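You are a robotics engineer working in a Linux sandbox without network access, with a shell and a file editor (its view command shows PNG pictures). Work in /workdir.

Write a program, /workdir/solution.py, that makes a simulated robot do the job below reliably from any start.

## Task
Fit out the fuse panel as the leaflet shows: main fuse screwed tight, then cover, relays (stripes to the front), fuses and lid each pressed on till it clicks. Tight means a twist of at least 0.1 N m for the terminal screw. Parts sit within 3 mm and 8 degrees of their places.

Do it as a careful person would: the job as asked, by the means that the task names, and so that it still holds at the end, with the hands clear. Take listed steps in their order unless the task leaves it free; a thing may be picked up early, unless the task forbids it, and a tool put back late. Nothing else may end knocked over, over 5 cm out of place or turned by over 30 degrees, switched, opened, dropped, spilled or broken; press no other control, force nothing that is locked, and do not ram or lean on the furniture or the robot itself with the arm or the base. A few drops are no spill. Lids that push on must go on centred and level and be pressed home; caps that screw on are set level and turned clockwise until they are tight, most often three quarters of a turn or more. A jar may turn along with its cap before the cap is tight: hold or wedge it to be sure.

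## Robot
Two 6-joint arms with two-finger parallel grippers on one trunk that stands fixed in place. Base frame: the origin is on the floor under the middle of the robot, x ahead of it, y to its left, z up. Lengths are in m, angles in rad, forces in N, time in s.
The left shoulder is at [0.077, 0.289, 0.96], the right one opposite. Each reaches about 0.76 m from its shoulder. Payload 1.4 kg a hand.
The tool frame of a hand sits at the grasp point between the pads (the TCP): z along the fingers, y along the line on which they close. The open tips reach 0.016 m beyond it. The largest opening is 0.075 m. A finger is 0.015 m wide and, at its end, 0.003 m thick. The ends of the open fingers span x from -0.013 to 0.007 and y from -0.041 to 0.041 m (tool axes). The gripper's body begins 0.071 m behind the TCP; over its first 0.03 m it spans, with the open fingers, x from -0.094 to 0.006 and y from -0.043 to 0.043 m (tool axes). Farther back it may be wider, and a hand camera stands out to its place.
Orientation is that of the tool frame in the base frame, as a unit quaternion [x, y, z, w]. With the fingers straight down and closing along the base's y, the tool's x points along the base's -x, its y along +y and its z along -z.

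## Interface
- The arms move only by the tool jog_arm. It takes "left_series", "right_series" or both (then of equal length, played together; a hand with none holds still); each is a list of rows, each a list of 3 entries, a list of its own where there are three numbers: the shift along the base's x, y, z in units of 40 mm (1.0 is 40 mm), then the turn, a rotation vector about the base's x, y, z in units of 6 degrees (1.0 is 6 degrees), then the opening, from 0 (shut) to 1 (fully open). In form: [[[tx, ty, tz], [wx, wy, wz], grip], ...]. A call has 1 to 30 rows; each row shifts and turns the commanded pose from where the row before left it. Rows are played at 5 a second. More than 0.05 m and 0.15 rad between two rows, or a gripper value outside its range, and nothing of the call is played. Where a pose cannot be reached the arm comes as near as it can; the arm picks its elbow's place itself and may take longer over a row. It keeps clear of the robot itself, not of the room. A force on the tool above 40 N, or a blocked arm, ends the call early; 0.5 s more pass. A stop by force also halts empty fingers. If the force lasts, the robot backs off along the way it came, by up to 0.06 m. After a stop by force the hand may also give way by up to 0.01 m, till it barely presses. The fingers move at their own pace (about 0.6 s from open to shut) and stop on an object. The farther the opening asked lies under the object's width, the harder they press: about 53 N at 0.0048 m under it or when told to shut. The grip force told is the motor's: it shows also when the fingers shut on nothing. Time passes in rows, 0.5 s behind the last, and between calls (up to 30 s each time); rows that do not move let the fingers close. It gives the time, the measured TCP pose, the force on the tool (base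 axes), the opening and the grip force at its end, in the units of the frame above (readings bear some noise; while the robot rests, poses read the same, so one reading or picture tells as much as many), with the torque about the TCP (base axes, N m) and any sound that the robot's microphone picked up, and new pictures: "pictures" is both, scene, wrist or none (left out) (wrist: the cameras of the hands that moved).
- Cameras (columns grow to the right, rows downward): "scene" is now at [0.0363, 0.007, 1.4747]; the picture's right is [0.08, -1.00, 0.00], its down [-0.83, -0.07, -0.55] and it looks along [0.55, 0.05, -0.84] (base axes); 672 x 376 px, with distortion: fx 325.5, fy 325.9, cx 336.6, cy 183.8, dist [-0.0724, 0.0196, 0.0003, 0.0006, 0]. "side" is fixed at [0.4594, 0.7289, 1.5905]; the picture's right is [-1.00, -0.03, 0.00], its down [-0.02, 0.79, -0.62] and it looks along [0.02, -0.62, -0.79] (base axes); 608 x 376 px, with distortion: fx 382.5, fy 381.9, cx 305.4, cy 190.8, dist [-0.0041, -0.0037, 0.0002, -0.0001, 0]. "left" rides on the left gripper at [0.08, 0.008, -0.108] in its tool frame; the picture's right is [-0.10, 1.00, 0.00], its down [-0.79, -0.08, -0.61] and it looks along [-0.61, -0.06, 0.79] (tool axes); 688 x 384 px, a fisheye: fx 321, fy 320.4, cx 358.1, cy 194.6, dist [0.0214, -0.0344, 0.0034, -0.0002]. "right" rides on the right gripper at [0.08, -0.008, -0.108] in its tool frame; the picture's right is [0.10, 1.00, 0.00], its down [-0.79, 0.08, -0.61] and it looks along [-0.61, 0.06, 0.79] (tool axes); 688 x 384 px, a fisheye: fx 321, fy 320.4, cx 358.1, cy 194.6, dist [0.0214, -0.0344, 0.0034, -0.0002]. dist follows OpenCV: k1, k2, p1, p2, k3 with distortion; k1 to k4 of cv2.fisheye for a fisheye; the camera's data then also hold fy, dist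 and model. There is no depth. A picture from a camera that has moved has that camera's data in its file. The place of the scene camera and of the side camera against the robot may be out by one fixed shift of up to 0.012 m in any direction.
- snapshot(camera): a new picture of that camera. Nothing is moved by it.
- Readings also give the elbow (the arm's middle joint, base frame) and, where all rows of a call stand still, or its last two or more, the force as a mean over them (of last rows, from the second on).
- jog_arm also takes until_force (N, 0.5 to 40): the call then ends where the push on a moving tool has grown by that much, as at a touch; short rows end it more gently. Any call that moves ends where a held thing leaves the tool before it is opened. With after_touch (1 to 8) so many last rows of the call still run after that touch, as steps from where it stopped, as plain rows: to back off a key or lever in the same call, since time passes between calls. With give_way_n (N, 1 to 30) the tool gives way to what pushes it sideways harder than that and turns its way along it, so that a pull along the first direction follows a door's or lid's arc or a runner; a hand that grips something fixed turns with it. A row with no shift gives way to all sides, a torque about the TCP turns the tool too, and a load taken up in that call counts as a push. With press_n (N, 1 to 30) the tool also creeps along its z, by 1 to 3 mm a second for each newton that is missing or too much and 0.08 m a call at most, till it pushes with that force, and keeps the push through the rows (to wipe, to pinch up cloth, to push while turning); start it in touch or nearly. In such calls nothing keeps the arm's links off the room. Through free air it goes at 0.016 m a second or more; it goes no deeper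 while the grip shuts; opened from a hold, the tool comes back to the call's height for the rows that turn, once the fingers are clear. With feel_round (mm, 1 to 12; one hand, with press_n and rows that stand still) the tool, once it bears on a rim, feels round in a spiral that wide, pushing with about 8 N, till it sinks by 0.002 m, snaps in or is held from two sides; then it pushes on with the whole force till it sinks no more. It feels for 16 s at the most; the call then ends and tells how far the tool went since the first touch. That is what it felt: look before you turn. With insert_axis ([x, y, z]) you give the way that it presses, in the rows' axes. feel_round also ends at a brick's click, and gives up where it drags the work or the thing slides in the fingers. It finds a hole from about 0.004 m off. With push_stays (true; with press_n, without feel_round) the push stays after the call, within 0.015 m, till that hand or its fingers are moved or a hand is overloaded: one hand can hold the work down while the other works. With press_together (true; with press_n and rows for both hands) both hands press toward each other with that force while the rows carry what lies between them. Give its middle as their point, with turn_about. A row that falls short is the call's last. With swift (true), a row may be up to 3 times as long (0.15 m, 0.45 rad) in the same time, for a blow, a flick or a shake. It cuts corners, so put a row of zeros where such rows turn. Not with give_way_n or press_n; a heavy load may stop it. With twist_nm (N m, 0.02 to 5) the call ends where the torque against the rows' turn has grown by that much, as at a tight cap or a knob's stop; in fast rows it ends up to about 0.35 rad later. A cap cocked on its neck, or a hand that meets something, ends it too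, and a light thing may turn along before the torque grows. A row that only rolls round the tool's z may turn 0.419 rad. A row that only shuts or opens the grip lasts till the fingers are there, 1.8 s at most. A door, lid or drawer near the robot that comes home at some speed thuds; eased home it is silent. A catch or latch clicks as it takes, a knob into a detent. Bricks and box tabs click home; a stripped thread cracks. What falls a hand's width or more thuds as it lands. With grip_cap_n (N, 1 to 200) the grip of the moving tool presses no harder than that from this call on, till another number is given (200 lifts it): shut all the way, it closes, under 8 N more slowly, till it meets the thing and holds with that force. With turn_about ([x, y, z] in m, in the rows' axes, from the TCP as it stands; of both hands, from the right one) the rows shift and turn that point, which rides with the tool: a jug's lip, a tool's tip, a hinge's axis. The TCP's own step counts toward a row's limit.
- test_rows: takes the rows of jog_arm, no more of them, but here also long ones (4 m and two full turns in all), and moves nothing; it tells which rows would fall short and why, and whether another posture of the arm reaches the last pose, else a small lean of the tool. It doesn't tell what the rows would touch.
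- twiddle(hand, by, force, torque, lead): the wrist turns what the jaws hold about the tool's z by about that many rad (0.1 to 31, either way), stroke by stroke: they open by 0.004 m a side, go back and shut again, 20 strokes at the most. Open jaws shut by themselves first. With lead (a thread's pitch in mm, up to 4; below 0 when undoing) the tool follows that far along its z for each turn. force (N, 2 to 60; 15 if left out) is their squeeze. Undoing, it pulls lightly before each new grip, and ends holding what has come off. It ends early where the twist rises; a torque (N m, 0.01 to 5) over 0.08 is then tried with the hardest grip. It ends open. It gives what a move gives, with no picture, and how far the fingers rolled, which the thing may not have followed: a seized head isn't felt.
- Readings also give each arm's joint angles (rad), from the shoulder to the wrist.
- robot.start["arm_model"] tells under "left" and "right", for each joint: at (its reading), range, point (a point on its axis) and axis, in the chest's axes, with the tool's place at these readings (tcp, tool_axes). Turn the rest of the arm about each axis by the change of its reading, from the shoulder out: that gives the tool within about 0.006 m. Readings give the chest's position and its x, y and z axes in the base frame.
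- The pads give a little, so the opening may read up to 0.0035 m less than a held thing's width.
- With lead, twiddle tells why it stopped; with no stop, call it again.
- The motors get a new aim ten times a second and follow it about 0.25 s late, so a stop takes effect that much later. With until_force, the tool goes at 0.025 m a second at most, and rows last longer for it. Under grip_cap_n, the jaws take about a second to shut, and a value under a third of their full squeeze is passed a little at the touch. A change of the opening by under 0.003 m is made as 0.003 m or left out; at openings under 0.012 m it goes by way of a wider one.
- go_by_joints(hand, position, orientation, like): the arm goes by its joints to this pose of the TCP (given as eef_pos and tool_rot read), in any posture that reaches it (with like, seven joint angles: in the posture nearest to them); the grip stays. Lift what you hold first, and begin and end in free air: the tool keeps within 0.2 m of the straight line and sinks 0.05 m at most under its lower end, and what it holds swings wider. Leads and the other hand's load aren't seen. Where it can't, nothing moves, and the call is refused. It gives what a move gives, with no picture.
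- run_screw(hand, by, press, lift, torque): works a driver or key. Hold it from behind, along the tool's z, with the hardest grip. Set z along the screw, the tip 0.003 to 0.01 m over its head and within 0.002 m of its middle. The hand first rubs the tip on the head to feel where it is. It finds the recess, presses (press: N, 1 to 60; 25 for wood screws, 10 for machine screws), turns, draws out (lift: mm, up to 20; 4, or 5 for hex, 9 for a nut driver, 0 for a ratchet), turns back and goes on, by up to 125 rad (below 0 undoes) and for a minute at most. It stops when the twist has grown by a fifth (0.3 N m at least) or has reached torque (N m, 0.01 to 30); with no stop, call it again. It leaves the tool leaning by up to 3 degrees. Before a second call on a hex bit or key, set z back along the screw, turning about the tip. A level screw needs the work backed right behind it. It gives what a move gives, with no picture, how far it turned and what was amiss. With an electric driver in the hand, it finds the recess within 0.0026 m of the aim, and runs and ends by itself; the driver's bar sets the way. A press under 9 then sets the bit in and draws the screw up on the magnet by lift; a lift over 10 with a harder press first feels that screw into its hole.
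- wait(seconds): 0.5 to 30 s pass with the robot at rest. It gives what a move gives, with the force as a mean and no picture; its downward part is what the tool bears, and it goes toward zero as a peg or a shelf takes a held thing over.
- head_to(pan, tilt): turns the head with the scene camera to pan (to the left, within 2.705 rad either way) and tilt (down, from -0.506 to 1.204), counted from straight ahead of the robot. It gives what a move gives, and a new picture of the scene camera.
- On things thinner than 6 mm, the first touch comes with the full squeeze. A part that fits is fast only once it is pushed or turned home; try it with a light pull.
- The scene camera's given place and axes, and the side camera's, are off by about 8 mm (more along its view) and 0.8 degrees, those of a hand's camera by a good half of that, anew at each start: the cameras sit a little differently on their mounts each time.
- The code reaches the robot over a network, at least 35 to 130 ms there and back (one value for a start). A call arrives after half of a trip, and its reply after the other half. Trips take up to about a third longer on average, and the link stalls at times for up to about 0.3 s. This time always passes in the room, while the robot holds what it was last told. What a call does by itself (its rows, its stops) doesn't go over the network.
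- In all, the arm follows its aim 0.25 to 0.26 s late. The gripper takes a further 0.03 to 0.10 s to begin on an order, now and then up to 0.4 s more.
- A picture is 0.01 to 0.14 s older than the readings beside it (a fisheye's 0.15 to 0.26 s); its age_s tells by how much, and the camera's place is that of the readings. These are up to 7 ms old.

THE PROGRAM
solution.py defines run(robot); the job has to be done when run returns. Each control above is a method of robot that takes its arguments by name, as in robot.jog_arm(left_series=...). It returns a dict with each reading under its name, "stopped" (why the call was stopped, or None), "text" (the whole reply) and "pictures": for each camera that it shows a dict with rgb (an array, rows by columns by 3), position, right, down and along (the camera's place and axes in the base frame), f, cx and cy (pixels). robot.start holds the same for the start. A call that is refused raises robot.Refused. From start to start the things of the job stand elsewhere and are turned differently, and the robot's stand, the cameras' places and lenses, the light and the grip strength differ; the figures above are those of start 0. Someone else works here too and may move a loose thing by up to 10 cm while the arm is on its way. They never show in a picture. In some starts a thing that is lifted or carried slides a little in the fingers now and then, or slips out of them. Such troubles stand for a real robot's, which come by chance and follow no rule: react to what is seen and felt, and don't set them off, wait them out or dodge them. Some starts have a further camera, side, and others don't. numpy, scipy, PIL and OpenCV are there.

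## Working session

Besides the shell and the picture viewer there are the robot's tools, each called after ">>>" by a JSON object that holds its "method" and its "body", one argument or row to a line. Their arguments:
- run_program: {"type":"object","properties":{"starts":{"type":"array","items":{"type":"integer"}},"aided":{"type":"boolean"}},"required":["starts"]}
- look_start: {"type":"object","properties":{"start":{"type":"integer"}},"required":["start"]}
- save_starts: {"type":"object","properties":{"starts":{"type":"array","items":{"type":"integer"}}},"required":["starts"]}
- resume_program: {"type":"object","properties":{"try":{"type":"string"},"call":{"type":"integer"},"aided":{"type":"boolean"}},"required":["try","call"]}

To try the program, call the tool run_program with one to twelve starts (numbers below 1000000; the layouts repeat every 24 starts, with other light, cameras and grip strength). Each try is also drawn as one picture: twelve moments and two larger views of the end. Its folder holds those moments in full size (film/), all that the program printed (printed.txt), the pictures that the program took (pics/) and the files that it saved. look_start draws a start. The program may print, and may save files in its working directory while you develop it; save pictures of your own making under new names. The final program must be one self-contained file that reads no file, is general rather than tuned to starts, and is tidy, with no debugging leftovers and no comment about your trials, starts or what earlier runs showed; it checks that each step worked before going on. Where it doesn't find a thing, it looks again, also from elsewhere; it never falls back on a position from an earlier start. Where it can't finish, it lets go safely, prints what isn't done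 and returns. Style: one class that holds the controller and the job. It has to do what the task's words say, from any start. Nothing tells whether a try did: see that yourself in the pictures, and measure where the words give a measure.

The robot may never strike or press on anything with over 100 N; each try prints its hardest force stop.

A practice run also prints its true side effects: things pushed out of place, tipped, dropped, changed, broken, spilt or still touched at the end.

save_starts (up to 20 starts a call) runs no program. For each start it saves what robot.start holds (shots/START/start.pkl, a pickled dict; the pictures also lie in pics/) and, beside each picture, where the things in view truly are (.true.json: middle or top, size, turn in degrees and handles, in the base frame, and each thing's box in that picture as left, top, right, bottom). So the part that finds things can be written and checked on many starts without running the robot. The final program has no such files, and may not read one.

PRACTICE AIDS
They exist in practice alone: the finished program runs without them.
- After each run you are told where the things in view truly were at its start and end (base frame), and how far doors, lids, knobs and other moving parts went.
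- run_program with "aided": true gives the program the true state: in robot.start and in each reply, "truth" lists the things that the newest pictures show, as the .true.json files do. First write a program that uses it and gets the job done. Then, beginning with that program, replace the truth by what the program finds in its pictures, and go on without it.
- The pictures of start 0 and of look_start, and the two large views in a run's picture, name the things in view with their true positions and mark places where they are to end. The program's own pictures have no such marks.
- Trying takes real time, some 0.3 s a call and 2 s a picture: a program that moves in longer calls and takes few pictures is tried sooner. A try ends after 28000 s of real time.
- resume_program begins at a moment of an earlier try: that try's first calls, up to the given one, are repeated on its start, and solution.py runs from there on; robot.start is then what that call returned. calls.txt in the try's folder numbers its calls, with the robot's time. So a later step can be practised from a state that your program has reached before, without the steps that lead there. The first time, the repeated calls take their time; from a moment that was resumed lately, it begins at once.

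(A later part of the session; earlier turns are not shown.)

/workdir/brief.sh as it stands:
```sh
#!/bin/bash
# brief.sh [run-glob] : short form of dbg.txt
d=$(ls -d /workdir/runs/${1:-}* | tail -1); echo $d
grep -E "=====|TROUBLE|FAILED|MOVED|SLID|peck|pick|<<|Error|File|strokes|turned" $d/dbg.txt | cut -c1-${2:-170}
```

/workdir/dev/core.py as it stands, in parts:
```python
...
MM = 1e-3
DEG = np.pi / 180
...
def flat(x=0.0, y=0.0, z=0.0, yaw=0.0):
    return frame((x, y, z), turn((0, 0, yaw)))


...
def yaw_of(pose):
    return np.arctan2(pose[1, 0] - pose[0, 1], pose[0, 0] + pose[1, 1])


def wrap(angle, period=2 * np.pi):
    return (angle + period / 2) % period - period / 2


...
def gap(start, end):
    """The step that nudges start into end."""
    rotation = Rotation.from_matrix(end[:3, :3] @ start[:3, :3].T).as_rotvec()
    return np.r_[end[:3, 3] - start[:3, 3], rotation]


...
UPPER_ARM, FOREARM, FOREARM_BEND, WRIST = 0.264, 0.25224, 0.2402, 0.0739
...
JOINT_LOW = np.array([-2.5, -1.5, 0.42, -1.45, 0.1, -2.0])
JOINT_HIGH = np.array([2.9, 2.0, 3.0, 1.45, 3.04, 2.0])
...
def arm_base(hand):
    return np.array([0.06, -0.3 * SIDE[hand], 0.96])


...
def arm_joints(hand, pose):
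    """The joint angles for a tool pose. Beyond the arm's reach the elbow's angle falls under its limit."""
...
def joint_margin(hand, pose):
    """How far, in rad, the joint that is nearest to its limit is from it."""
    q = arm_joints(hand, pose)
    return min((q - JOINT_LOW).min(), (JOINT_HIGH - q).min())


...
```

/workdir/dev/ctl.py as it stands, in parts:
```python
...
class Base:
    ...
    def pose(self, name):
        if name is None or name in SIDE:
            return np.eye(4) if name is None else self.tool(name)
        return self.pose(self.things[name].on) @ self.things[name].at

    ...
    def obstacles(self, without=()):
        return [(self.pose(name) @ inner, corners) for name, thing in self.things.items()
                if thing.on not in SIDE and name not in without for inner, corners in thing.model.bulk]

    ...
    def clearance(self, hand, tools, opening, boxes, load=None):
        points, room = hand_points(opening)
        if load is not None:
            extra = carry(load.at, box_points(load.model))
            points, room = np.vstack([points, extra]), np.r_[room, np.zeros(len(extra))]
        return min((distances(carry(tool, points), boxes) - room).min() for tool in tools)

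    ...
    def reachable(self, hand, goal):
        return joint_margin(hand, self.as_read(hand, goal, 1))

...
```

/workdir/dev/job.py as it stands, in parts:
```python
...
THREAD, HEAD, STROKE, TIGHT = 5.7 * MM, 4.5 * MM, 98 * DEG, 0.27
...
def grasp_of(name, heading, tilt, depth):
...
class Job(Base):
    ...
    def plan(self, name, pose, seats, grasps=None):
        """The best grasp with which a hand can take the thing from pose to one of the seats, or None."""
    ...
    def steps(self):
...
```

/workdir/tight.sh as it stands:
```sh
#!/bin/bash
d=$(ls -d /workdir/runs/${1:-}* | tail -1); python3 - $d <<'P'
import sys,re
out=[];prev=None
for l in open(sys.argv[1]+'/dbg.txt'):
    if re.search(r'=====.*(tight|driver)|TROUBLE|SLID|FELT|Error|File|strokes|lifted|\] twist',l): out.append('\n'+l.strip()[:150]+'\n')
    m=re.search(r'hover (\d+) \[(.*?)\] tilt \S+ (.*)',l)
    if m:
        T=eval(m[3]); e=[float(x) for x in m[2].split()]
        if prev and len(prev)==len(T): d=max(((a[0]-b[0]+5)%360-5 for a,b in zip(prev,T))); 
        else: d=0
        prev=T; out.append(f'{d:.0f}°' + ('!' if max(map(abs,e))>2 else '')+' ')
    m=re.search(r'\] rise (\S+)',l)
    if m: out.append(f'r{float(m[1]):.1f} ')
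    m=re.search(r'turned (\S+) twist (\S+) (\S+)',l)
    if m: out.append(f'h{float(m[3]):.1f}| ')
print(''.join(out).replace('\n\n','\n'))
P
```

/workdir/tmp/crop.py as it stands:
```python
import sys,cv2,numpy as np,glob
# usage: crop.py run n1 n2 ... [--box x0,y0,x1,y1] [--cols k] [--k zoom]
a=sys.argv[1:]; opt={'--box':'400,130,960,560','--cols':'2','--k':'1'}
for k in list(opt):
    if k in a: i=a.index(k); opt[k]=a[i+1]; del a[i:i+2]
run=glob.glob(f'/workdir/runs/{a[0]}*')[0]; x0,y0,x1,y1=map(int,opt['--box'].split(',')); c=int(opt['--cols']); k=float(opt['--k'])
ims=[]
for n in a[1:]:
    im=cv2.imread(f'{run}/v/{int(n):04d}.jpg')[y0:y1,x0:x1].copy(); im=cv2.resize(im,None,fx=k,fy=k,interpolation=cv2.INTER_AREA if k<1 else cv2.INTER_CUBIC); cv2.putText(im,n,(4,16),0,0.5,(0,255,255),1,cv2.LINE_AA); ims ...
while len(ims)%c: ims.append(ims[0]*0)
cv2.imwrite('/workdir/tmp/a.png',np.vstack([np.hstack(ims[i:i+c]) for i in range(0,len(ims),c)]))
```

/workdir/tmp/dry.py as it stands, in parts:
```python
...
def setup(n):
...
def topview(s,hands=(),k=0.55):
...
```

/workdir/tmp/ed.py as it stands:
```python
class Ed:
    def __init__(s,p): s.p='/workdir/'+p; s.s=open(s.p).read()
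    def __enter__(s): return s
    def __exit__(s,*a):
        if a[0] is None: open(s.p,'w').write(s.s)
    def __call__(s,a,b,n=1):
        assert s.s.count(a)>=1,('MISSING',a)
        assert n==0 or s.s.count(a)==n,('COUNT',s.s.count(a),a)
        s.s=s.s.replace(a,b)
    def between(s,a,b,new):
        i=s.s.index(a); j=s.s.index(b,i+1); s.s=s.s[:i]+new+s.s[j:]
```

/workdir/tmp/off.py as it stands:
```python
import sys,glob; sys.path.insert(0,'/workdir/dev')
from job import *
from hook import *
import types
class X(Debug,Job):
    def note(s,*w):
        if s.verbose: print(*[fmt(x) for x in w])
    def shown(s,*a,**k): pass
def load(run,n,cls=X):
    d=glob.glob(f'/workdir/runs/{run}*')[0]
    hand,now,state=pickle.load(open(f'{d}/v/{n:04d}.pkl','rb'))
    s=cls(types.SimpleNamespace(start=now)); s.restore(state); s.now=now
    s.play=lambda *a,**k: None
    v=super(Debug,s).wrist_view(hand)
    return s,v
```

```bash
cd /workdir && cat > tmp/e2.py <<'E'
import sys; sys.path.insert(0,'/workdir/tmp')
from ed import Ed
with Ed('dev/core.py') as e:
    e('''    """How far, in rad, the joint that is nearest to its limit is from it."""
    q = arm_joints(hand, pose)
    return min((q - JOINT_LOW).min(), (JOINT_HIGH - q).min())
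''','''    """How far, in rad, the joint that is nearest to its limit is from it; each 5 mm of reach to spare count as 0.1 rad."""
    q = arm_joints(hand, pose)
    bend = q[2] - FOREARM_BEND
    spare = UPPER_ARM * FOREARM / (UPPER_ARM + FOREARM) * (np.cos(LEAST_BEND) - np.cos(max(bend, 0)) + min(bend, 0))
    return min((q - JOINT_LOW).min(), (JOINT_HIGH - q).min(), 20 * spare)
''')
    e("UPPER_ARM, FOREARM, FOREARM_BEND, WRIST = 0.264, 0.25224, 0.2402, 0.0739","UPPER_ARM, FOREARM, FOREARM_BEND, LEAST_BEND, WRIST = 0.264, 0.25224, 0.2402, 0.3, 0.0739")
with Ed('tmp/dry.py') as e:
    e("{p.tilt/DEG:.0f}' if p else","{p.tilt/DEG:.0f}'+(f'(m{mm:.2f})' if (mm:=min(p.margin,s.reachable(p.hand,p.seat@p.hold)))<0.16 else '') if p else")
    e("if k>=8: f()","if k>=7: f()")
E
python3 tmp/e2.py && cd tmp && (python3 dry.py 0 1 2 3 4 5 6 7 8 9 10 11 > d1.txt & python3 dry.py 12 13 14 15 16 17 18 19 20 21 22 23 > d2.txt; wait; cat d1.txt d2.txt)
```

```text
0 mR40 sR40 sR30 DR45:112/128 cR30 rL50 rR40 rR40 rR30 fL25 fL25 fL30 fL30 fL15 fL15 fL20 fL20 lL35 [] 5s
1 m*[60,45,m0.07,0.62,-0.05]R40 sR60 sR55 DR55:104/128 cR35 rR50 rR45 rR40 r*[15,0,m0.71,0.56,-0.32]R35 fL40 fL40 fL45 fL50 fL30 fL30 fL35 fL40 lL50 [] 14s
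2 mR25 sR35 sR25 DR30:128/128 cR50 rR40 rR25 rR20 rR15 fL15 fL20 fL25 fL25 fL15 fL15 fL15 fL15 lL30 [] 7s
3 mR25 sR20 sR15 DR30:128/128 c*[45,30,m0.52,0.56,-0.43]R15 rL50 rR25 rR20 rR15 fL15 fL20 fL25 fL25 fL15 fL15 fL15 fL15 lL25 [] 14s
4 m*[51,45,m0.46,0.56,0.06]R40 sR50 sR40 DR45:112/128 cR35 r*[15,0,m0.68,0.56,-0.34]R45 rR40 rR35 rR25 fL25 fL25 fL30 fL30 fL15 fL15 fL20 fL20 lL35 [] 19s
5 mR30 sR40 sR30 DR35:120/128 cR55 rR60 rR30 rR25 rR20 fL30 fL35 fL40 fL45 fL20 fL25 fL30 fL35 lL45 [] 8s
6 mR40 sR30 sR20 DR30:128/128 cR30 rR45 rR25 rR20 rR15 fL15 fL20 fL25 fL25 fL15 fL15 fL15 fL15 lL30 [] 8s
7 mR45 sR40 sR30 DR35:120/128 cR55 r*[15,0,m0.76,0.56,-0.28]R35 rR30 rR25 rR20 fL30 fL35 fL40 fL45 fL20 fL25 fL30 fL35 lL45 [] 13s
8 mR15 sR15 sR15 DR30:128/128 cR15 rR20 rR15 rR15 rR10 fL15 fL15 fL15 fL15 fL15 fL15 fL15 fL15 lL20 [] 9s
9 mR35 sR40 sR30 DR50:104/128 cR50 rL55 rL45 rL35 rR40 fL20 fL25 fL25 fL25 fL15 fL15 fL15 fL15 lL30 [] 7s
10 mR25 sR25 sR15 DR30:120/128 cR40 rR50 rR30 rR30 rR20 fL15 fL15 fL20 fL20 fL15 fL15 fL15 fL15 lL20 [] 9s
11 mR25 sR30 sR20 DR30:128/128 cR35 rR45 rR25 rR20 rR15 fL15 fL20 fL25 fL30 fL15 fL15 fL15 fL15 lL30 [] 9s
12 mR40 sR50 sR40 DR45:112/128 cR35 rR60(m0.11) rR40 rR35 rR30 fL25 fL25 fL30 fL30 fL15 fL15 fL15 fL20 lL30 [] 9s
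13 mR40 sR50 sR40 DR35:120/128 cR40 rR35(m0.10) rR30 rR25 rR20 fL35 fL35 fL40 fL45 fL25 fL25 fL30 fL35 lL45 [] 14s
14 mR30 sR35 sR25 DR45:104/128 !!cover(0) rL55 rR40 rL30 rR30 fL25 fL25 fL30 fL30 fL15 fL15 fL20 fL20 lL30 [] 14s
15 mR30 sR35 sR25 DR45:112/128 c*[57,-10,m0.49,0.57,-0.42]R30 rL60 rR40 rL35 rR30 fL25 fL25 fL30 fL30 fL15 fL15 fL20 fL20 lL40 [] 17s
16 mR20 sR25 sR15 DR30:128/128 cR15 rR25 rR15 rR15 rR15 fL15 fL15 fL15 fL15 fL15 fL15 fL15 fL15 lL20 [] 7s
17 mR20 sR30 sR20 DR30:128/128 c*[21,0,m0.64,0.57,-0.34]R15 rR40 rR20 rR15 rR15 fL15 fL20 fL25 fL25 fL15 fL15 fL15 fL15 lL40 [] 10s
18 mR25 sR20 sR15 DR30:128/128 cR45 rR40 rR25 rR20 rR15 fL15 fL15 fL20 fL25 fL15 fL15 fL15 fL15 lL25 [] 8s
19 m*[60,45,m0.35,0.62,0.01]R45 sR60 sR50 DR60:104/128 cR55 r*[15,0,m0.71,0.54,-0.12]L50 rR50 rR50 rR40 fL35 fL35 fL40 fL45 fL25 fL25 fL30 fL30 lL45 [] 22s
20 mR35 sR35 sR25 DR30:128/128 cR15 rR40 rR20 rR20 rR15 fL15 fL20 fL20 fL25 fL15 fL15 fL15 fL15 lL30 [] 9s
21 mR15 sR15 sR15 DR30:128/128 cR10 rR15 rR15 rR15 rR5 fL15 fL15 fL15 fL20 fL15 fL15 fL15 fL15 lL20 [] 8s
22 mR25 sR30 sR20 DR30:128/128 cR10 rL45 rR25 rR20 rR15 fL15 fL20 fL25 fL25 fL15 fL15 fL15 fL15 lL30 [] 10s
23 mR20 sR25 sR15 DR30:128/128 c*[54,-20,m1.06,0.56,-0.43]R15 rR45 rR25 rR20 rR15 fL15 fL20 fL25 fL25 fL15 fL15 fL15 fL15 lL30 [] 12s
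```

```bash
cd /workdir/tmp && cat > t14.py <<'E'
from dry import *
ims=[]
for n in (14,1,15,12):
    s,_=setup(n)
    for name in ('cover','tray','lid'):
        P=s.pose(name); b=min((arm_base(h) for h in SIDE),key=lambda b:np.linalg.norm(b-P[:3,3])); a=(P[:3,3]-b)[:2]
        print(n,name,P[:2,3],'r',np.hypot(*a),'skew',wrap(yaw_of(P)-np.arctan2(a[1],a[0]),np.pi)/DEG)
    ims.append(topview(s))
    if n==14:
        P=s.pose('cover'); boxes=s.obstacles(['cover'])
        for skew in (-60,-50,-40,-30,30,40,50,60):
            for back in (0,11,22,30):
                out=[]
                for side in (0,1):
                  for tilt in (45,54,60,63,66,69):
                    g=flat(yaw=side*np.pi)@flat(-back*MM)@grasp_of('cover',skew*DEG,tilt*DEG,9*MM)
                    m=joint_margin('right',P@g)
                    if m>-0.2: out.append(f'{tilt}:m{m:.2f}/c{s.clearance("right",[P@g],0.075,boxes)/MM:.0f}')
                if out: print(skew,back,*out)
cv2.imwrite('a.png',np.vstack([np.hstack(ims[:2]),np.hstack(ims[2:])]))
E
python3 t14.py
```

```text
14 cover [ 0.74 -0.32] r 0.6841871089110053 skew 86.34000778089971
14 tray [ 0.62 -0.15] r 0.5792270711905652 skew -26.803980156270498
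14 lid [0.64 0.35] r 0.5795097200435899 skew 0.6657082177848406
-60 0 54:m0.20/c18 60:m0.52/c-0 63:m0.62/c-9 66:m0.68/c-18 69:m0.74/c-26
-60 11 54:m0.18/c18 60:m0.51/c-0 63:m0.61/c-9 66:m0.67/c-18 69:m0.73/c-26
-60 22 54:m0.17/c18 60:m0.49/c-0 63:m0.60/c-9 66:m0.66/c-18 69:m0.72/c-26
-60 30 54:m0.15/c18 60:m0.47/c-0 63:m0.59/c-9 66:m0.65/c-18 69:m0.71/c-26
-50 0 54:m-0.19/c18 60:m0.17/c-0 63:m0.31/c-9 66:m0.43/c-18 69:m0.54/c-26
-50 11 54:m-0.20/c18 60:m0.15/c-0 63:m0.28/c-9 66:m0.40/c-18 69:m0.51/c-26
-50 22 60:m0.12/c-0 63:m0.25/c-9 66:m0.37/c-18 69:m0.48/c-26
-50 30 60:m0.09/c-0 63:m0.22/c-9 66:m0.35/c-18 69:m0.45/c-26
-40 0 66:m-0.06/c-18 69:m0.05/c-26
-40 11 66:m-0.10/c-18 69:m0.01/c-26
-40 22 66:m-0.19/c-18 69:m-0.04/c-26
-40 30 69:m-0.07/c-26
50 0 60:m-0.20/c-12 63:m-0.03/c-9 66:m0.09/c-18 69:m0.20/c-26
50 11 63:m-0.10/c-9 66:m0.02/c-18 69:m0.13/c-26
50 22 63:m-0.20/c-9 66:m-0.05/c-18 69:m0.06/c-26
50 30 66:m-0.10/c-18 69:m0.01/c-26
60 0 54:m-0.03/c-5 60:m0.28/c-12 63:m0.42/c-9 66:m0.54/c-18 69:m0.61/c-26
60 11 54:m-0.08/c-4 60:m0.23/c-12 63:m0.37/c-9 66:m0.49/c-18 69:m0.58/c-26
60 22 54:m-0.19/c-8 60:m0.18/c-12 63:m0.31/c-9 66:m0.43/c-18 69:m0.54/c-26
60 30 60:m0.13/c-12 63:m0.27/c-9 66:m0.39/c-18 69:m0.50/c-26
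1 cover [ 0.68 -0.32] r 0.6184658438426492 skew -19.77603875961452
1 tray [ 0.76 -0.16] r 0.7150524456289902 skew -27.964213370462492
1 lid [0.71 0.30] r 0.6487504335258669 skew 11.933762134118023
15 cover [ 0.76 -0.28] r 0.6982864741637202 skew 33.358736187063435
15 tray [ 0.61 -0.17] r 0.5678468103282786 skew -16.130746951714414
15 lid [0.66 0.40] r 0.6050568054713724 skew -9.481133229719033
12 cover [ 0.61 -0.33] r 0.5469963436806502 skew -16.541275681193586
12 tray [ 0.66 -0.14] r 0.620966987850401 skew 9.068582821862492
12 lid [0.62 0.35] r 0.563404827810341 skew 10.704293104441286
```

View /workdir/tmp/a.png

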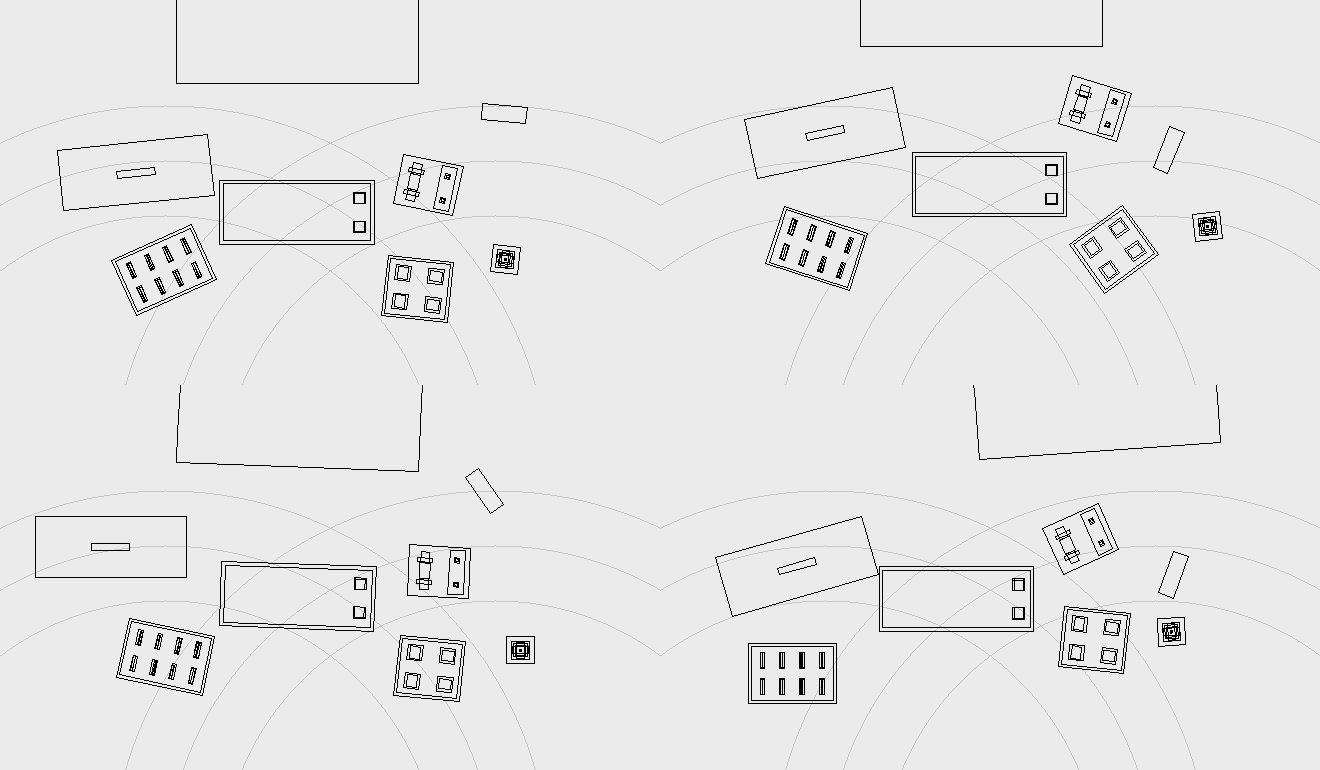

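```bash
cd /workdir && cat > tmp/e3.py <<'E'
import sys; sys.path.insert(0,'/workdir/tmp')
from ed import Ed
with Ed('dev/core.py') as e:
    e("0.2402, 0.3, 0.0739","0.2402, 0.27, 0.0739")
with Ed('dev/job.py') as e:
    e("    return 3 * max(0.45 - margin, 0)","    return 3 * max(0.45 - margin, 0) + 6 * max(0.2 - margin, 0)")
    e("THREAD, HEAD, STROKE, TIGHT =","TILTS = (*range(0, 51, 5), 53, 55, *range(57, 64))\nTHREAD, HEAD, STROKE, TIGHT =")
    e("tilts=range(0, 61, 5), skews","tilts=TILTS, skews")
    e("range(21, 64, 3), *rough[name]","TILTS[4:], *rough[name]")
    e("""        if np.linalg.norm(change[:3]) > 0.012 or abs(change[5]) > 8 * DEG:
""","""        if np.linalg.norm(change[:3]) > 0.012 or abs(change[5]) > 8 * DEG or self.reachable(hand, self.pose(name) @ plan.grasp) < 0.02:
""")
with Ed('dev/ctl.py') as e:
    e('''        steps = [gap(a, b) for a, b in zip(path, path[1:])] + [np.zeros(6)] * max(still, look)
''','''        steps = [gap(a, b) for a, b in zip(path, path[1:])]
        if look and steps and np.linalg.norm(steps[-1][:3]) > 6 * MM:
            # A sudden stop leaves the arm swinging, the more so the farther it reaches.
            steps[-1:] = 0.7 * steps[-1], 0.3 * steps[-1]
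            still = max(still, 1 + (np.linalg.norm(path[-1][:3, 3] - arm_base(hand)) > 0.66))
        steps += [np.zeros(6)] * max(still, look)
''')
E
python3 tmp/e3.py && cd tmp && (python3 dry.py 1 12 13 19 > d1.txt & python3 dry.py 14 15 4 5 9 > d2.txt; wait; cat d1.txt d2.txt)
```

```text
1 m*[60,45,m0.09,0.62,-0.05]R40 sR60 sR53 DR55:104/128 cR35 rR50 rR45 rR40 r*[15,0,m0.71,0.56,-0.32]R35 fL40 fL40 fL45 fL50 fL30 fL30 fL35 fL40 lL50 [] 26s
12 mR40 sR50 sR40 DR45:112/128 cR35 rR63 rR40 rR35 rR30 fL25 fL25 fL25 fL30 fL15 fL15 fL15 fL20 lL30 [] 15s
13 mR40 sR50 sR40 DR35:120/128 cR35 rL63 rR30 rR25 rR20 fL35 fL35 fL40 fL45 fL20 fL25 fL30 fL35 lL45 [] 13s
19 m*[60,45,m0.37,0.62,0.01]R45 sR57 sR50 DR60:104/128 cR53 r*[15,0,m0.71,0.54,-0.12]L50 rR50 rR50 rR40 fL35 fL35 fL40 fL40 fL25 fL25 fL30 fL30 lL45 [] 33s
14 mR30 sR35 sR25 DR45:112/128 c*[58,-50,m0.08,0.54,-0.42]R30 rL53 rR40 rL30 rR30 fL25 fL25 fL30 fL30 fL15 fL15 fL20 fL20 lL30 [] 21s
15 mR30 sR30 sR25 DR45:112/128 c*[59,-10,m0.47,0.57,-0.42]R30 rL61 rR40 rL35 rR30 fL25 fL25 fL30 fL30 fL15 fL15 fL20 fL20 lL40 [] 24s
4 m*[50,45,m0.42,0.56,0.06]R40 sR50 sR40 DR45:112/128 cR35 rR63 rR40 rR35 rR25 fL25 fL25 fL30 fL30 fL15 fL15 fL15 fL20 lL35 [] 18s
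5 mR30 sR40 sR30 DR30:112/128 cR57 rR60 rR30 rR25 rR20 fL30 fL35 fL40 fL45 fL20 fL25 fL30 fL35 lL45 [] 10s
9 mR35 sR40 sR30 DR50:104/128 cR50 rL55 rL45 rL35 rR40 fL20 fL20 fL25 fL25 fL15 fL15 fL15 fL15 lL30 [] 8s
```

>>> {"method": "run_program", "body": {
  "starts": [25]
}}

```text
start 25: the program ran to its end; ended at 931 s after 363 calls; force stops 0; side effects: none; picture: runs/049_start25/film.png
truly, at the start (base frame, m): main fuse middle [0.762, -0.164, 0.763], turned -107.0 degrees; green fuse middle [0.527, 0.325, 0.771], turned -108.0 degrees; yellow fuse middle [0.493, 0.375, 0.771], turned -108.0 degrees; red fuse middle [0.459, 0.272, 0.771], turned -108.0 degrees; orange fuse middle [0.516, 0.291, 0.771], turned -108.0 degrees; blue fuse middle [0.482, 0.341, 0.771], turned -108.0 degrees; orange fuse middle [0.539, 0.359, 0.771], turned -108.0 degrees; yellow fuse middle [0.504, 0.257, 0.771], turned -108.0 degrees; green fuse middle [0.47, 0.306, 0.771], turned -108.0 degrees; blue relay middle [0.536, -0.233, 0.773], turned -144.0 degrees; white relay middle [0.459, -0.215, 0.773], turned -54.0 degrees; white relay middle [0.501, -0.184, 0.773], turned -54.0 degrees; brown relay middle [0.494, -0.264, 0.773], turned 36.0 degrees; terminal cover middle [0.678, -0.324, 0.755], turned -112.0 degrees; fuse panel lid middle [0.698, 0.3, 0.772], turned -77.0 degrees; fuse holder middle [0.499, 0.316, 0.753], turned -108.0 degrees
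truly, at the end (base frame, m): main fuse middle [0.615, -0.103, 0.787], turned -90.0 degrees; green fuse middle [0.527, 0.325, 0.771], turned -108.0 degrees; yellow fuse middle [0.493, 0.375, 0.771], turned -108.0 degrees; red fuse middle [0.459, 0.272, 0.771], turned -108.0 degrees; orange fuse middle [0.516, 0.291, 0.771], turned -108.0 degrees; blue fuse middle [0.482, 0.341, 0.771], turned -108.0 degrees; orange fuse middle [0.539, 0.359, 0.771], turned -108.0 degrees; yellow fuse middle [0.504, 0.257, 0.771], turned -108.0 degrees; green fuse middle [0.47, 0.306, 0.771], turned -108.0 degrees; blue relay middle [0.639, -0.014, 0.778], turned -90.0 degrees; white relay middle [0.591, -0.014, 0.778], turned -90.0 degrees; white relay middle [0.639, -0.06, 0.778], turned -90.0 degrees; brown relay middle [0.555, -0.306, 0.759], turned -25.0 degrees; terminal screw middle [0.454, -0.119, 0.744], turned -62.0 degrees; terminal cover middle [0.615, -0.103, 0.785], turned -90.0 degrees; fuse panel lid middle [0.698, 0.3, 0.772], turned -77.0 degrees
laying the main fuse: the panel does not show where it should
starting screw 1: the screw 1 does not go into its place
starting screw 1: the screw 1 does not go into its place
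starting screw 1: the screw 1 sticks in the tray
a brown relay: the relay 11 does not show where it should
a brown relay: the relay 11 does not show where it should
a brown relay: the relay 11 does not show where it should
a brown relay: the relay 11 does not show where it should
a brown relay: the relay 11 does not show where it should
```

```bash
cd /workdir && ./brief.sh | grep -v turned | head -150; ./tight.sh
```

```text
/workdir/runs/049_start25
[0] ===== 0 finding the parts 0.00 cpu 0.57
[6] ===== 1 laying the main fuse 11.40 cpu 3.81
[11] pick main fuse right tilt 59.00 heading 27.23 margin 0.17
[20] TROUBLE laying the main fuse the panel does not show where it should 
[23] SLID [0.81 3.60 0.23] [ 2.33 -0.56 -0.01]
[32] pick main fuse right tilt 35.00 heading 28.99 margin 0.52
[39] SLID [-0.13 -0.15  0.23] [-0.01  0.96  0.08]
[41] peck [0.00 0.00] [0.00 0.00] [ 1.40 -0.11  0.05] 
[42]    << jog_arm 115.80  right hand out of reach, approached as far as the arm can: row 1 (row 1: the arm can't take that pose from this posture; short by 0.0 m and 0.0
[43] ===== 2 starting screw 0 117.20 cpu 29.15
[43] pick screw 0 right tilt 60.00 heading -1.77 margin 0.47
[51] peck [0.00 0.00] [0.00 0.00] [-0.43  0.01  0.41] 
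[55] ===== 3 starting screw 1 140.30 cpu 34.60
[55] pick screw 1 right tilt 50.00 heading -2.36 margin 0.54
[63] peck [0.00 0.00] [0.00 0.00] [2.15 0.57 5.37] 
[64] peck [0.00 0.00] [-1.00 -0.40] [ 1.22 -0.22  5.74] 
[65] peck [0.00 0.00] [-1.85 -0.24] [ 0.71 -0.41  5.79] 
[66] peck [-0.25  0.00] [-2.35  0.04] [ 0.47 -0.52  5.73] 
[67] peck [-0.25  0.00] [-2.85  0.40] [ 0.21 -0.56  5.67] 
[68] peck [-0.25  0.25] [-3.17  0.79] [-0.11 -0.71  5.65] 
[71] peck [-0.25  0.25] [0.00 0.00] [0.07 0.82 5.53] 
[72] peck [-0.50  0.00] [-0.23 -0.40] [-0.47  0.25  5.43] 
[73] peck [0.75 0.50] [-0.25 -0.57] [0.79 0.41 5.32] 
[74] peck [-1.00 -0.50] [-0.28 -0.50] [-0.13 -0.33  5.37] 
[75] peck [-1.00 -0.50] [-0.89 -0.63] [-0.14 -1.02  5.37] 
[76] peck [-1.00 -0.50] [-1.49 -0.26] [-0.04 -1.58  5.36] 
[79] peck [-1.00 -0.50] [0.00 0.00] [-0.11 -1.09  5.38] 
[80] peck [-1.00 -0.50] [-0.62  0.41] [ 0.14 -0.69  5.30] 
[81] peck [-1.00 -0.50] [-1.42  0.54] [ 0.33 -0.36  5.28] 
[82] peck [-1.00 -0.50] [-2.35  0.45] [ 0.22 -0.48  5.34] 
[83] peck [-1.00 -0.50] [-3.20  0.43] [ 0.13 -0.34  5.29] 
[84] peck [-1.00 -0.50] [-3.99  0.32] [-0.19 -0.26  6.28] 
[85] TROUBLE starting screw 1 the screw 1 does not go into its place 
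[89] peck [0.00 0.00] [0.00 0.00] [0.92 1.21 5.16] 
[90] peck [0.00 0.00] [-0.65 -0.85] [0.69 0.10 5.19] 
[91] peck [-0.25  0.00] [-1.13 -0.92] [ 0.71 -0.21  5.17] 
[92] peck [-0.25  0.00] [-1.80 -0.77] [ 0.60 -0.42  5.28] 
[93] peck [-0.25  0.00] [-2.40 -0.47] [ 0.47 -1.09  5.34] 
[94] peck [-0.25  0.00] [-2.90  0.29] [ 0.51 -0.70  5.30] 
[97] peck [-0.25  0.00] [0.00 0.00] [0.84 0.53 5.08] 
[98] peck [-0.25  0.00] [-0.77 -0.37] [0.68 0.30 5.23] 
[99] peck [-0.25  0.00] [-1.42 -0.58] [ 0.73 -0.02  5.20] 
[100] peck [-0.25  0.00] [-2.10 -0.57] [ 0.76 -0.14  5.19] 
[101] peck [-0.25  0.00] [-2.81 -0.47] [ 0.71 -0.22  5.21] 
[102] peck [-0.25  0.00] [-3.48 -0.32] [ 0.45 -0.24  5.85] 
[105] peck [-0.25  0.25] [0.00 0.00] [0.88 0.09 5.15] 
[106] peck [-0.25  0.25] [-0.79  0.11] [0.88 1.20 5.13] 
[107] peck [-0.25  0.25] [-1.59 -0.55] [0.33 1.22 6.14] 
[108] peck [-0.25  0.25] [-2.00 -1.23] [0.49 0.93 5.85] 
[109] peck [-0.25  0.25] [-2.51 -1.71] [-0.48  0.39  6.78] 
[110] peck [-0.50 -0.50] [-2.35 -1.81] [0.82 0.07 5.28] 
[111] TROUBLE starting screw 1 the screw 1 does not go into its place 
[117] peck [0.00 0.00] [0.00 0.00] [3.98 0.73 4.93] 
[118] peck [0.00 0.00] [-1.00 -0.51] [3.37 0.41 5.23] 
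[119] peck [0.00 0.00] [-2.00 -0.80] [ 1.59 -0.26  5.79] 
[120] peck [0.00 0.00] [-3.00 -0.62] [ 0.64 -1.01  5.34] 
[121] peck [0.00 0.00] [-3.45  0.08] [-0.09 -1.47  4.89] 
[122] peck [0.00 0.00] [-3.38  1.08] [-0.06 -1.51  3.96] 
[123] TROUBLE starting screw 1 the screw 1 sticks in the tray 
[127] peck [0.00 0.00] [0.00 0.00] [-4.45  1.86 -0.75] 
[131] ===== 4 tightening screw 0 320.90 cpu 55.26
[132] pick driver right tilt 50.00 heading 19.15 margin 0.94
[137] strokes 104.00 from 68.25
[191]    << jog_arm 519.10 stopped in row 6 (right hand): the torque grew by the amount asked; the commanded pose is now the measured one stopped in row 6 (right hand): t
[197] ===== 5 tightening screw 1 526.80 cpu 75.69
[197] strokes 128.00 from 69.95
[255]    << jog_arm 711.10 stopped in row 18 (right hand): the torque grew by the amount asked; the commanded pose is now the measured one stopped in row 18 (right hand):
[257] ===== 6 putting the screwdriver back 714.10 cpu 90.37
[261] peck [0.00 0.00] [0.00 0.00] [-0.33  0.61 26.78] 
[264] ===== 7 the cover 729.70 cpu 92.37
[265] pick cover right tilt 40.00 heading -21.92 margin 0.64
[273] peck [0.00 0.00] [0.00 0.00] [ 1.22 -0.61  9.06] 
[276]    << jog_arm 750.40  heard: snap
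[279] ===== 8 a blue relay 753.60 cpu 94.34
[280] pick relay 01 right tilt 50.00 heading -53.67 margin 0.64
[288] peck [0.00 0.00] [0.00 0.00] [1.21 0.81 7.63] 
[291]    << jog_arm 780.60  heard: snap
[294] ===== 9 a white relay 783.70 cpu 99.44
[294] pick relay 00 right tilt 40.00 heading 36.50 margin 0.90
[302] peck [0.00 0.00] [0.00 0.00] [-0.65 -0.08  6.58] 
[305]    << jog_arm 803.90  heard: snap
[308] ===== 10 a white relay 807.10 cpu 101.87
[308] pick relay 10 right tilt 40.00 heading 36.32 margin 0.70
[315] SLID [-2.35 -0.14  0.52] [-0.03  0.00  0.00]
[316] peck [0.00 0.00] [0.00 0.00] [-1.76 -0.29  7.69] 
[319]    << jog_arm 828.40  heard: snap
[322] ===== 11 a brown relay 831.70 cpu 105.44
[322] pick relay 11 right tilt 20.00 heading 35.81 margin 0.91
[329]    << jog_arm 853.80 stopped in row 7 (right hand): the force on the tool changed by as much as was asked; the commanded pose now lies on the row's line, as far alo
[332] pick relay 11 right tilt 30.00 heading 65.20 margin 0.67
[335] TROUBLE a brown relay the relay 11 does not show where it should 
[339] pick relay 11 right tilt 30.00 heading 65.45 margin 0.67
[342] TROUBLE a brown relay the relay 11 does not show where it should 
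[346] pick relay 11 right tilt 30.00 heading 65.08 margin 0.67
[349] TROUBLE a brown relay the relay 11 does not show where it should 
[353] pick relay 11 right tilt 30.00 heading 65.27 margin 0.67
[356] TROUBLE a brown relay the relay 11 does not show where it should 
[360] pick relay 11 right tilt 30.00 heading 64.99 margin 0.68
[363] TROUBLE a brown relay the relay 11 does not show where it should 
[363] FAILED (11, 'a brown relay')
  File "solution.py", line 24, in run
  File "/workdir/dev/job.py", line 703, in run
  File "solution.py", line 19, in attempt
    if not ok: s.note('FAILED',label); s.tell(''); raise Abort('failed')

[20] TROUBLE laying the main fuse the panel does not show where it should
[23] SLID [0.81 3.60 0.23] [ 2.33 -0.56 -0.01]
[39] SLID [-0.13 -0.15  0.23] [-0.01  0.96  0.08]
[85] TROUBLE starting screw 1 the screw 1 does not go into its place
[111] TROUBLE starting screw 1 the screw 1 does not go into its place
[123] TROUBLE starting screw 1 the screw 1 sticks in the tray
r-0.6 
[131] ===== 4 tightening screw 0 320.90 cpu 55.26
[137] strokes 104.00 from 68.25
0° r5.0 h-4.6| 0° r4.6 h-4.8| 0° r4.4 h-4.0| 0° r3.8 h-4.2| 0° r3.8 h-4.0| 0° r3.6 h-3.3| 0° r3.4 h-3.6| 0° r3.2 h-3.5| 0° r2.8 h-3.9| 0° r2.6 h-3.2| 0° r2.4 h-2.8| 0° r2.2 h-3.1| 0° r2.2 h-3.8| 0° r2.2 h-3.5| 0° r1.8 h-3.2| 0° r1.8 h-3.5| 0° r1.6 h-3.4| 0° r2.0 h-3.6| 0° r1.6 h-3.4| 0° r2.0 h-3.5| 0° r1.6 h-3.8| 0° r1.4 h-4.1| 0° r1.4 h-4.3| 0° r1.2 h-4.6| 0° r1.2 h-2.5| 
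[192] twist 0.11 -0.0028 []
[193] twist 0.23 -0.0026 []
[194] twist 0.25 -0.0027 []
[195] twist 0.27 -0.0024 []
[196] twist 0.31 -0.0027 []
[197] lifted []
[197] ===== 5 tightening screw 1 526.80 cpu 75.69
[197] strokes 128.00 from 69.95
0° r7.6 h-10.9| 0° r7.6 h-10.5| 0° r7.4 h-10.3| 0° r7.4 h-9.9| 0° r7.4 h-10.1| 0° r7.4 h-10.1| 0° r6.2 h-10.1| 0° r7.4 h-9.6| 0° r7.4 h-9.5| 0° r7.2 h-9.4| 0° r7.4 h-8.8| 0° r7.4 h-9.0| 0° r7.4 h-8.6| 0° r7.4 h-8.4| 0° r7.2 h-7.2| 0° r7.2 h-8.1| 0° r6.6 h-7.8| 0° r7.2 h-7.6| 0° r7.2 h-7.5| 0° r5.6 h-7.0| 0° r7.4 h-10.7| 0° r7.0 h-10.8| 0° r7.0 h-10.9| 0° r7.0 h-11.1| 0° r7.2 h-11.0| 0° r7.2 h-11.4| 0° r7.2 h-9.7| 
[256] twist 0.30 -0.0105 []
[257] lifted []
[257] ===== 6 putting the screwdriver back 714.10 cpu 90.37
[315] SLID [-2.35 -0.14  0.52] [-0.03  0.00  0.00]
[335] TROUBLE a brown relay the relay 11 does not show where it should
[342] TROUBLE a brown relay the relay 11 does not show where it should
[349] TROUBLE a brown relay the relay 11 does not show where it should
[356] TROUBLE a brown relay the relay 11 does not show where it should
[363] TROUBLE a brown relay the relay 11 does not show where it should
File "solution.py", line 24, in run
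File "/workdir/dev/job.py", line 703, in run
File "solution.py", line 19, in attempt
```

```bash
cd /workdir && awk -F'[][]' '$2>=43 && $2<=72' runs/049*/dbg.txt | grep -v "shift\|travel" | cut -c1-200; python3 tmp/crop.py 049 48 49 50 51 57 58 61 62 63 68 76 84 --box 520,250,860,520 --cols 4
```

```text
[43] locate panel 0.82 363 [ 0.56 -1.38  1.13] [ 0.05 -0.05 -0.03]
[43] fit main fuse 0.66 75 [-1.26 -0.99  0.62 -0.49  1.09 -2.23]
[43] LAID [-1.26 -0.99  0.62] [-0.49  1.09 -2.23] 0.66
[43] ===== 2 starting screw 0 117.20 cpu 29.15
[43] CHECKPOINT s2 call 43 t 117.20 real 265.63
[43] pick screw 0 right tilt 60.00 heading -1.77 margin 0.47
[44] locate tray 0.55 185 [ 2.75  3.68 -0.39] [ 0.06  0.12 -0.27]
[45] locate tray 0.63 210 [-1.61 -1.56  0.28] [-0.21 -0.01 -0.32]
[47] shut t 125.70 tip [ 156.06 -235.73   -2.93] F [-0.05 -0.21  0.18] M [-0.02  0.02 -0.01] open 9.50 50.40
[47] hold screw 0 [ 0.77 -0.17 -0.46] [-0.10  0.18 -0.06]
[49] locate panel 0.63 210 [ 0.69 -0.16  0.99] [ 0.13 -0.01 -0.07]
[49] off seat [-1.40 -0.03 26.77] [-0.34 -0.25  0.08] F [-0.90  0.10  0.30] 130.00
[50] locate panel 0.48 172 [ 0.39 -0.75  0.30] [ 0.06  0.02 -0.08]
[50] off seat [-0.46  0.97 10.48] [-0.36 -0.24 -0.06] F [-1.90 -0.10  0.20] 131.60
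[51] locate panel 0.48 150 [ 0.16  0.26 -0.90] [ 0.19 -0.03  0.02]
[51] off seat [-0.43  0.01  0.41] [ 0.38  0.30 -0.12] F [ 1.00 -0.60  2.90] 134.80
[51] peck [0.00 0.00] [0.00 0.00] [-0.43  0.01  0.41] 
[52] start turn 0
[53] off seat [0.44 1.09 0.14] [ 0.53 -0.11  0.03] F [-1.60 -0.90  1.40] 137.60
[55] locate panel 0.52 178 [0.59 0.36 0.83] [ 0.09  0.11 -0.04]
[55] ===== 3 starting screw 1 140.30 cpu 34.60
[55] CHECKPOINT s3 call 55 t 140.30 real 344.98
[55] pick screw 1 right tilt 50.00 heading -2.36 margin 0.54
[56] locate tray 0.61 223 [ 0.54 -0.63 -1.31] [-0.01  0.02  0.26]
[57] locate tray 0.65 223 [ 1.34 -0.14 -0.28] [0.05 0.07 0.14]
[59] shut t 149.00 tip [ 116.39 -223.26   -3.22] F [-0.93  0.04  0.87] M [-0.04  0.02  0.00] open 9.50 50.40
[59] hold screw 1 [ 0.51  0.29 -0.02] [ 0.10 -0.13 -0.03]
[61] locate panel 0.73 425 [ 0.38 -0.95  0.21] [0.03 0.04 0.00]
[61] off seat [-1.31  0.52 27.32] [-0.00  0.18  0.04] F [-0.10  0.70 -0.10] 153.70
[62] locate panel 0.69 370 [-0.21 -0.51 -0.14] [-0.02  0.03  0.11]
[62] off seat [ 0.26 -0.19 10.97] [-0.01  0.20  0.03] F [0.10 0.60 0.20] 155.20
[63] locate panel 0.69 345 [-1.26 -0.48 -2.72] [-0.07  0.26  0.02]
[63] off seat [2.15 0.57 5.37] [ 0.47 -1.01  0.02] F [-1.60 -0.30  8.30] 157.60
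[63] peck [0.00 0.00] [0.00 0.00] [2.15 0.57 5.37] 
[64] locate panel 0.73 361 [-1.07 -0.80 -2.71] [-0.06  0.20  0.10]
[64] off seat [ 1.22 -0.22  5.74] [ 0.09 -0.74  0.15] F [-1.50 -1.50  8.40] 160.40
[64] peck [0.00 0.00] [-1.00 -0.40] [ 1.22 -0.22  5.74] 
[65] locate panel 0.73 364 [-1.50  0.46 -2.57] [-0.09  0.31  0.07]
[65] off seat [ 0.71 -0.41  5.79] [ 0.25 -0.73  0.12] F [-2.40 -1.40  6.40] 163.30
[65] peck [0.00 0.00] [-1.85 -0.24] [ 0.71 -0.41  5.79] 
[66] locate panel 0.73 358 [-1.83  0.92 -3.00] [-0.10  0.22  0.17]
[66] off seat [ 0.47 -0.52  5.73] [ 0.27 -0.80  0.04] F [-2.20 -0.90  8.90] 166.20
[66] peck [-0.25  0.00] [-2.35  0.04] [ 0.47 -0.52  5.73] 
[67] locate panel 0.73 363 [-1.47  0.40 -2.54] [-0.01  0.19  0.17]
[67] off seat [ 0.21 -0.56  5.67] [ 0.22 -0.71 -0.08] F [-1.70 -0.40  5.20] 169.20
[67] peck [-0.25  0.00] [-2.85  0.40] [ 0.21 -0.56  5.67] 
[68] locate panel 0.74 359 [-2.00  0.81 -2.99] [-0.09  0.20  0.25]
[68] off seat [-0.11 -0.71  5.65] [ 0.14 -0.73 -0.10] F [-3.10 -1.40  9.50] 172.00
[68] peck [-0.25  0.25] [-3.17  0.79] [-0.11 -0.71  5.65] 
[70] locate panel 0.70 378 [-0.35 -0.35 -0.21] [-0.03  0.04  0.07]
[70] off seat [1.13 0.07 9.99] [ 0.05 -0.34 -0.18] F [-0.70 -1.30  0.70] 174.20
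[71] locate panel 0.73 370 [-1.12 -0.22 -2.33] [-0.05  0.23  0.05]
[71] off seat [0.07 0.82 5.53] [ 0.25 -0.14  0.18] F [-1.50 -0.30  8.80] 176.40
[71] peck [-0.25  0.25] [0.00 0.00] [0.07 0.82 5.53] 
[72] locate panel 0.75 378 [-0.95 -0.85 -2.67] [-0.02  0.22  0.02]
[72] off seat [-0.47  0.25  5.43] [ 0.13 -0.29  0.17] F [-2.80 -1.10  8.90] 179.20
[72] peck [-0.50  0.00] [-0.23 -0.40] [-0.47  0.25  5.43] [ WARN:0@0.011] global loadsave.cpp:275 findDecoder imread_('/workdir/runs/049_start25/v/0048.jpg'): can't open/read file: check file path/integrity
Traceback (most recent call last):
  File "/workdir/tmp/crop.py", line 9, in <module>
    im=cv2.imread(f'{run}/v/{int(n):04d}.jpg')[y0:y1,x0:x1].copy(); im=cv2.resize(im,None,fx=k,fy=k,interpolation=cv2.INTER_AREA if k<1 else cv2.INTER_CUBIC); cv2.putText(im,n,(4,16),0,0.5,(0,255,255),1,cv2.LINE_AA); ims.append(im)
       ~~~~~~~~~~~~~~~~~~~~~~~~~~~~~~~~~~~~~~~^^^^^^^^^^^^^
TypeError: 'NoneType' object is not subscriptable
```

View /workdir/tmp/a.png

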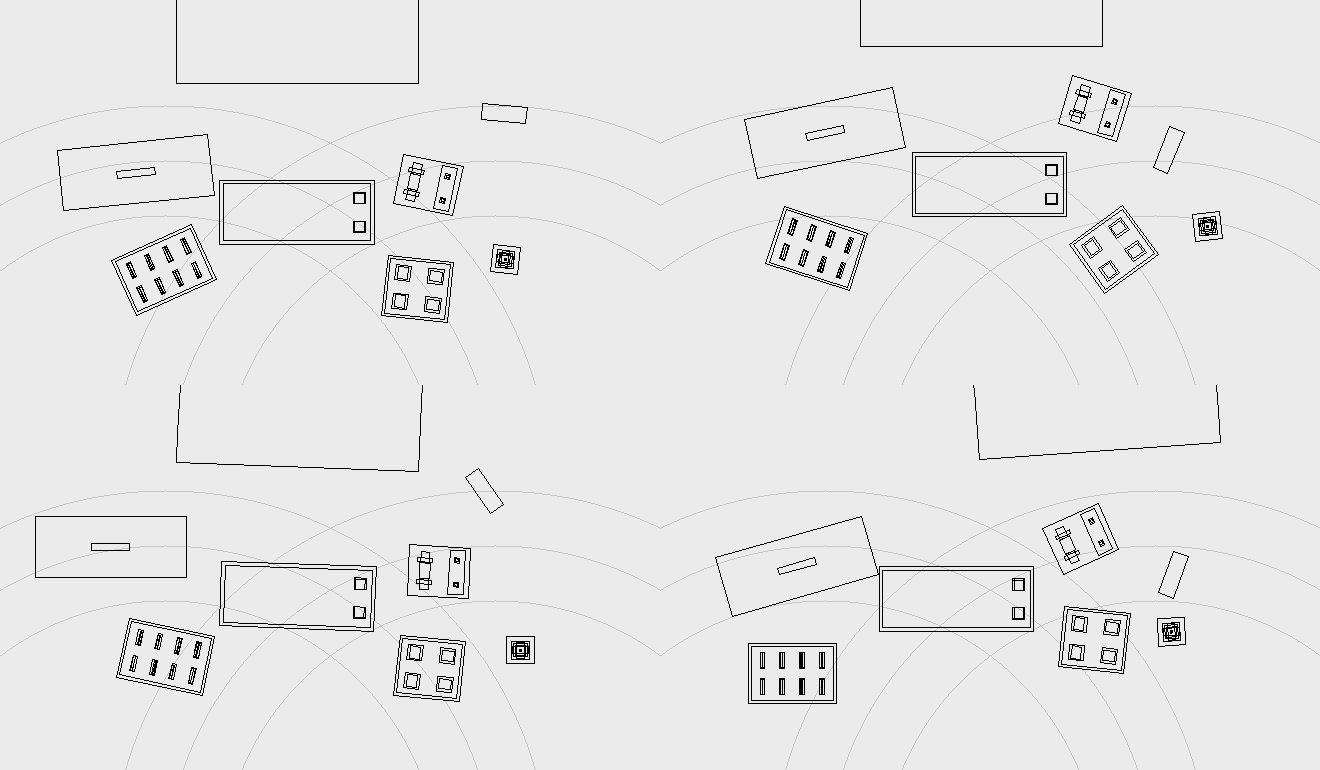

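```bash
cd /workdir && python3 tmp/crop.py 049 49 50 51 55 57 61 62 63 68 76 84 110 --box 520,270,860,540 --cols 4 && echo ok
```

```text
ok
```

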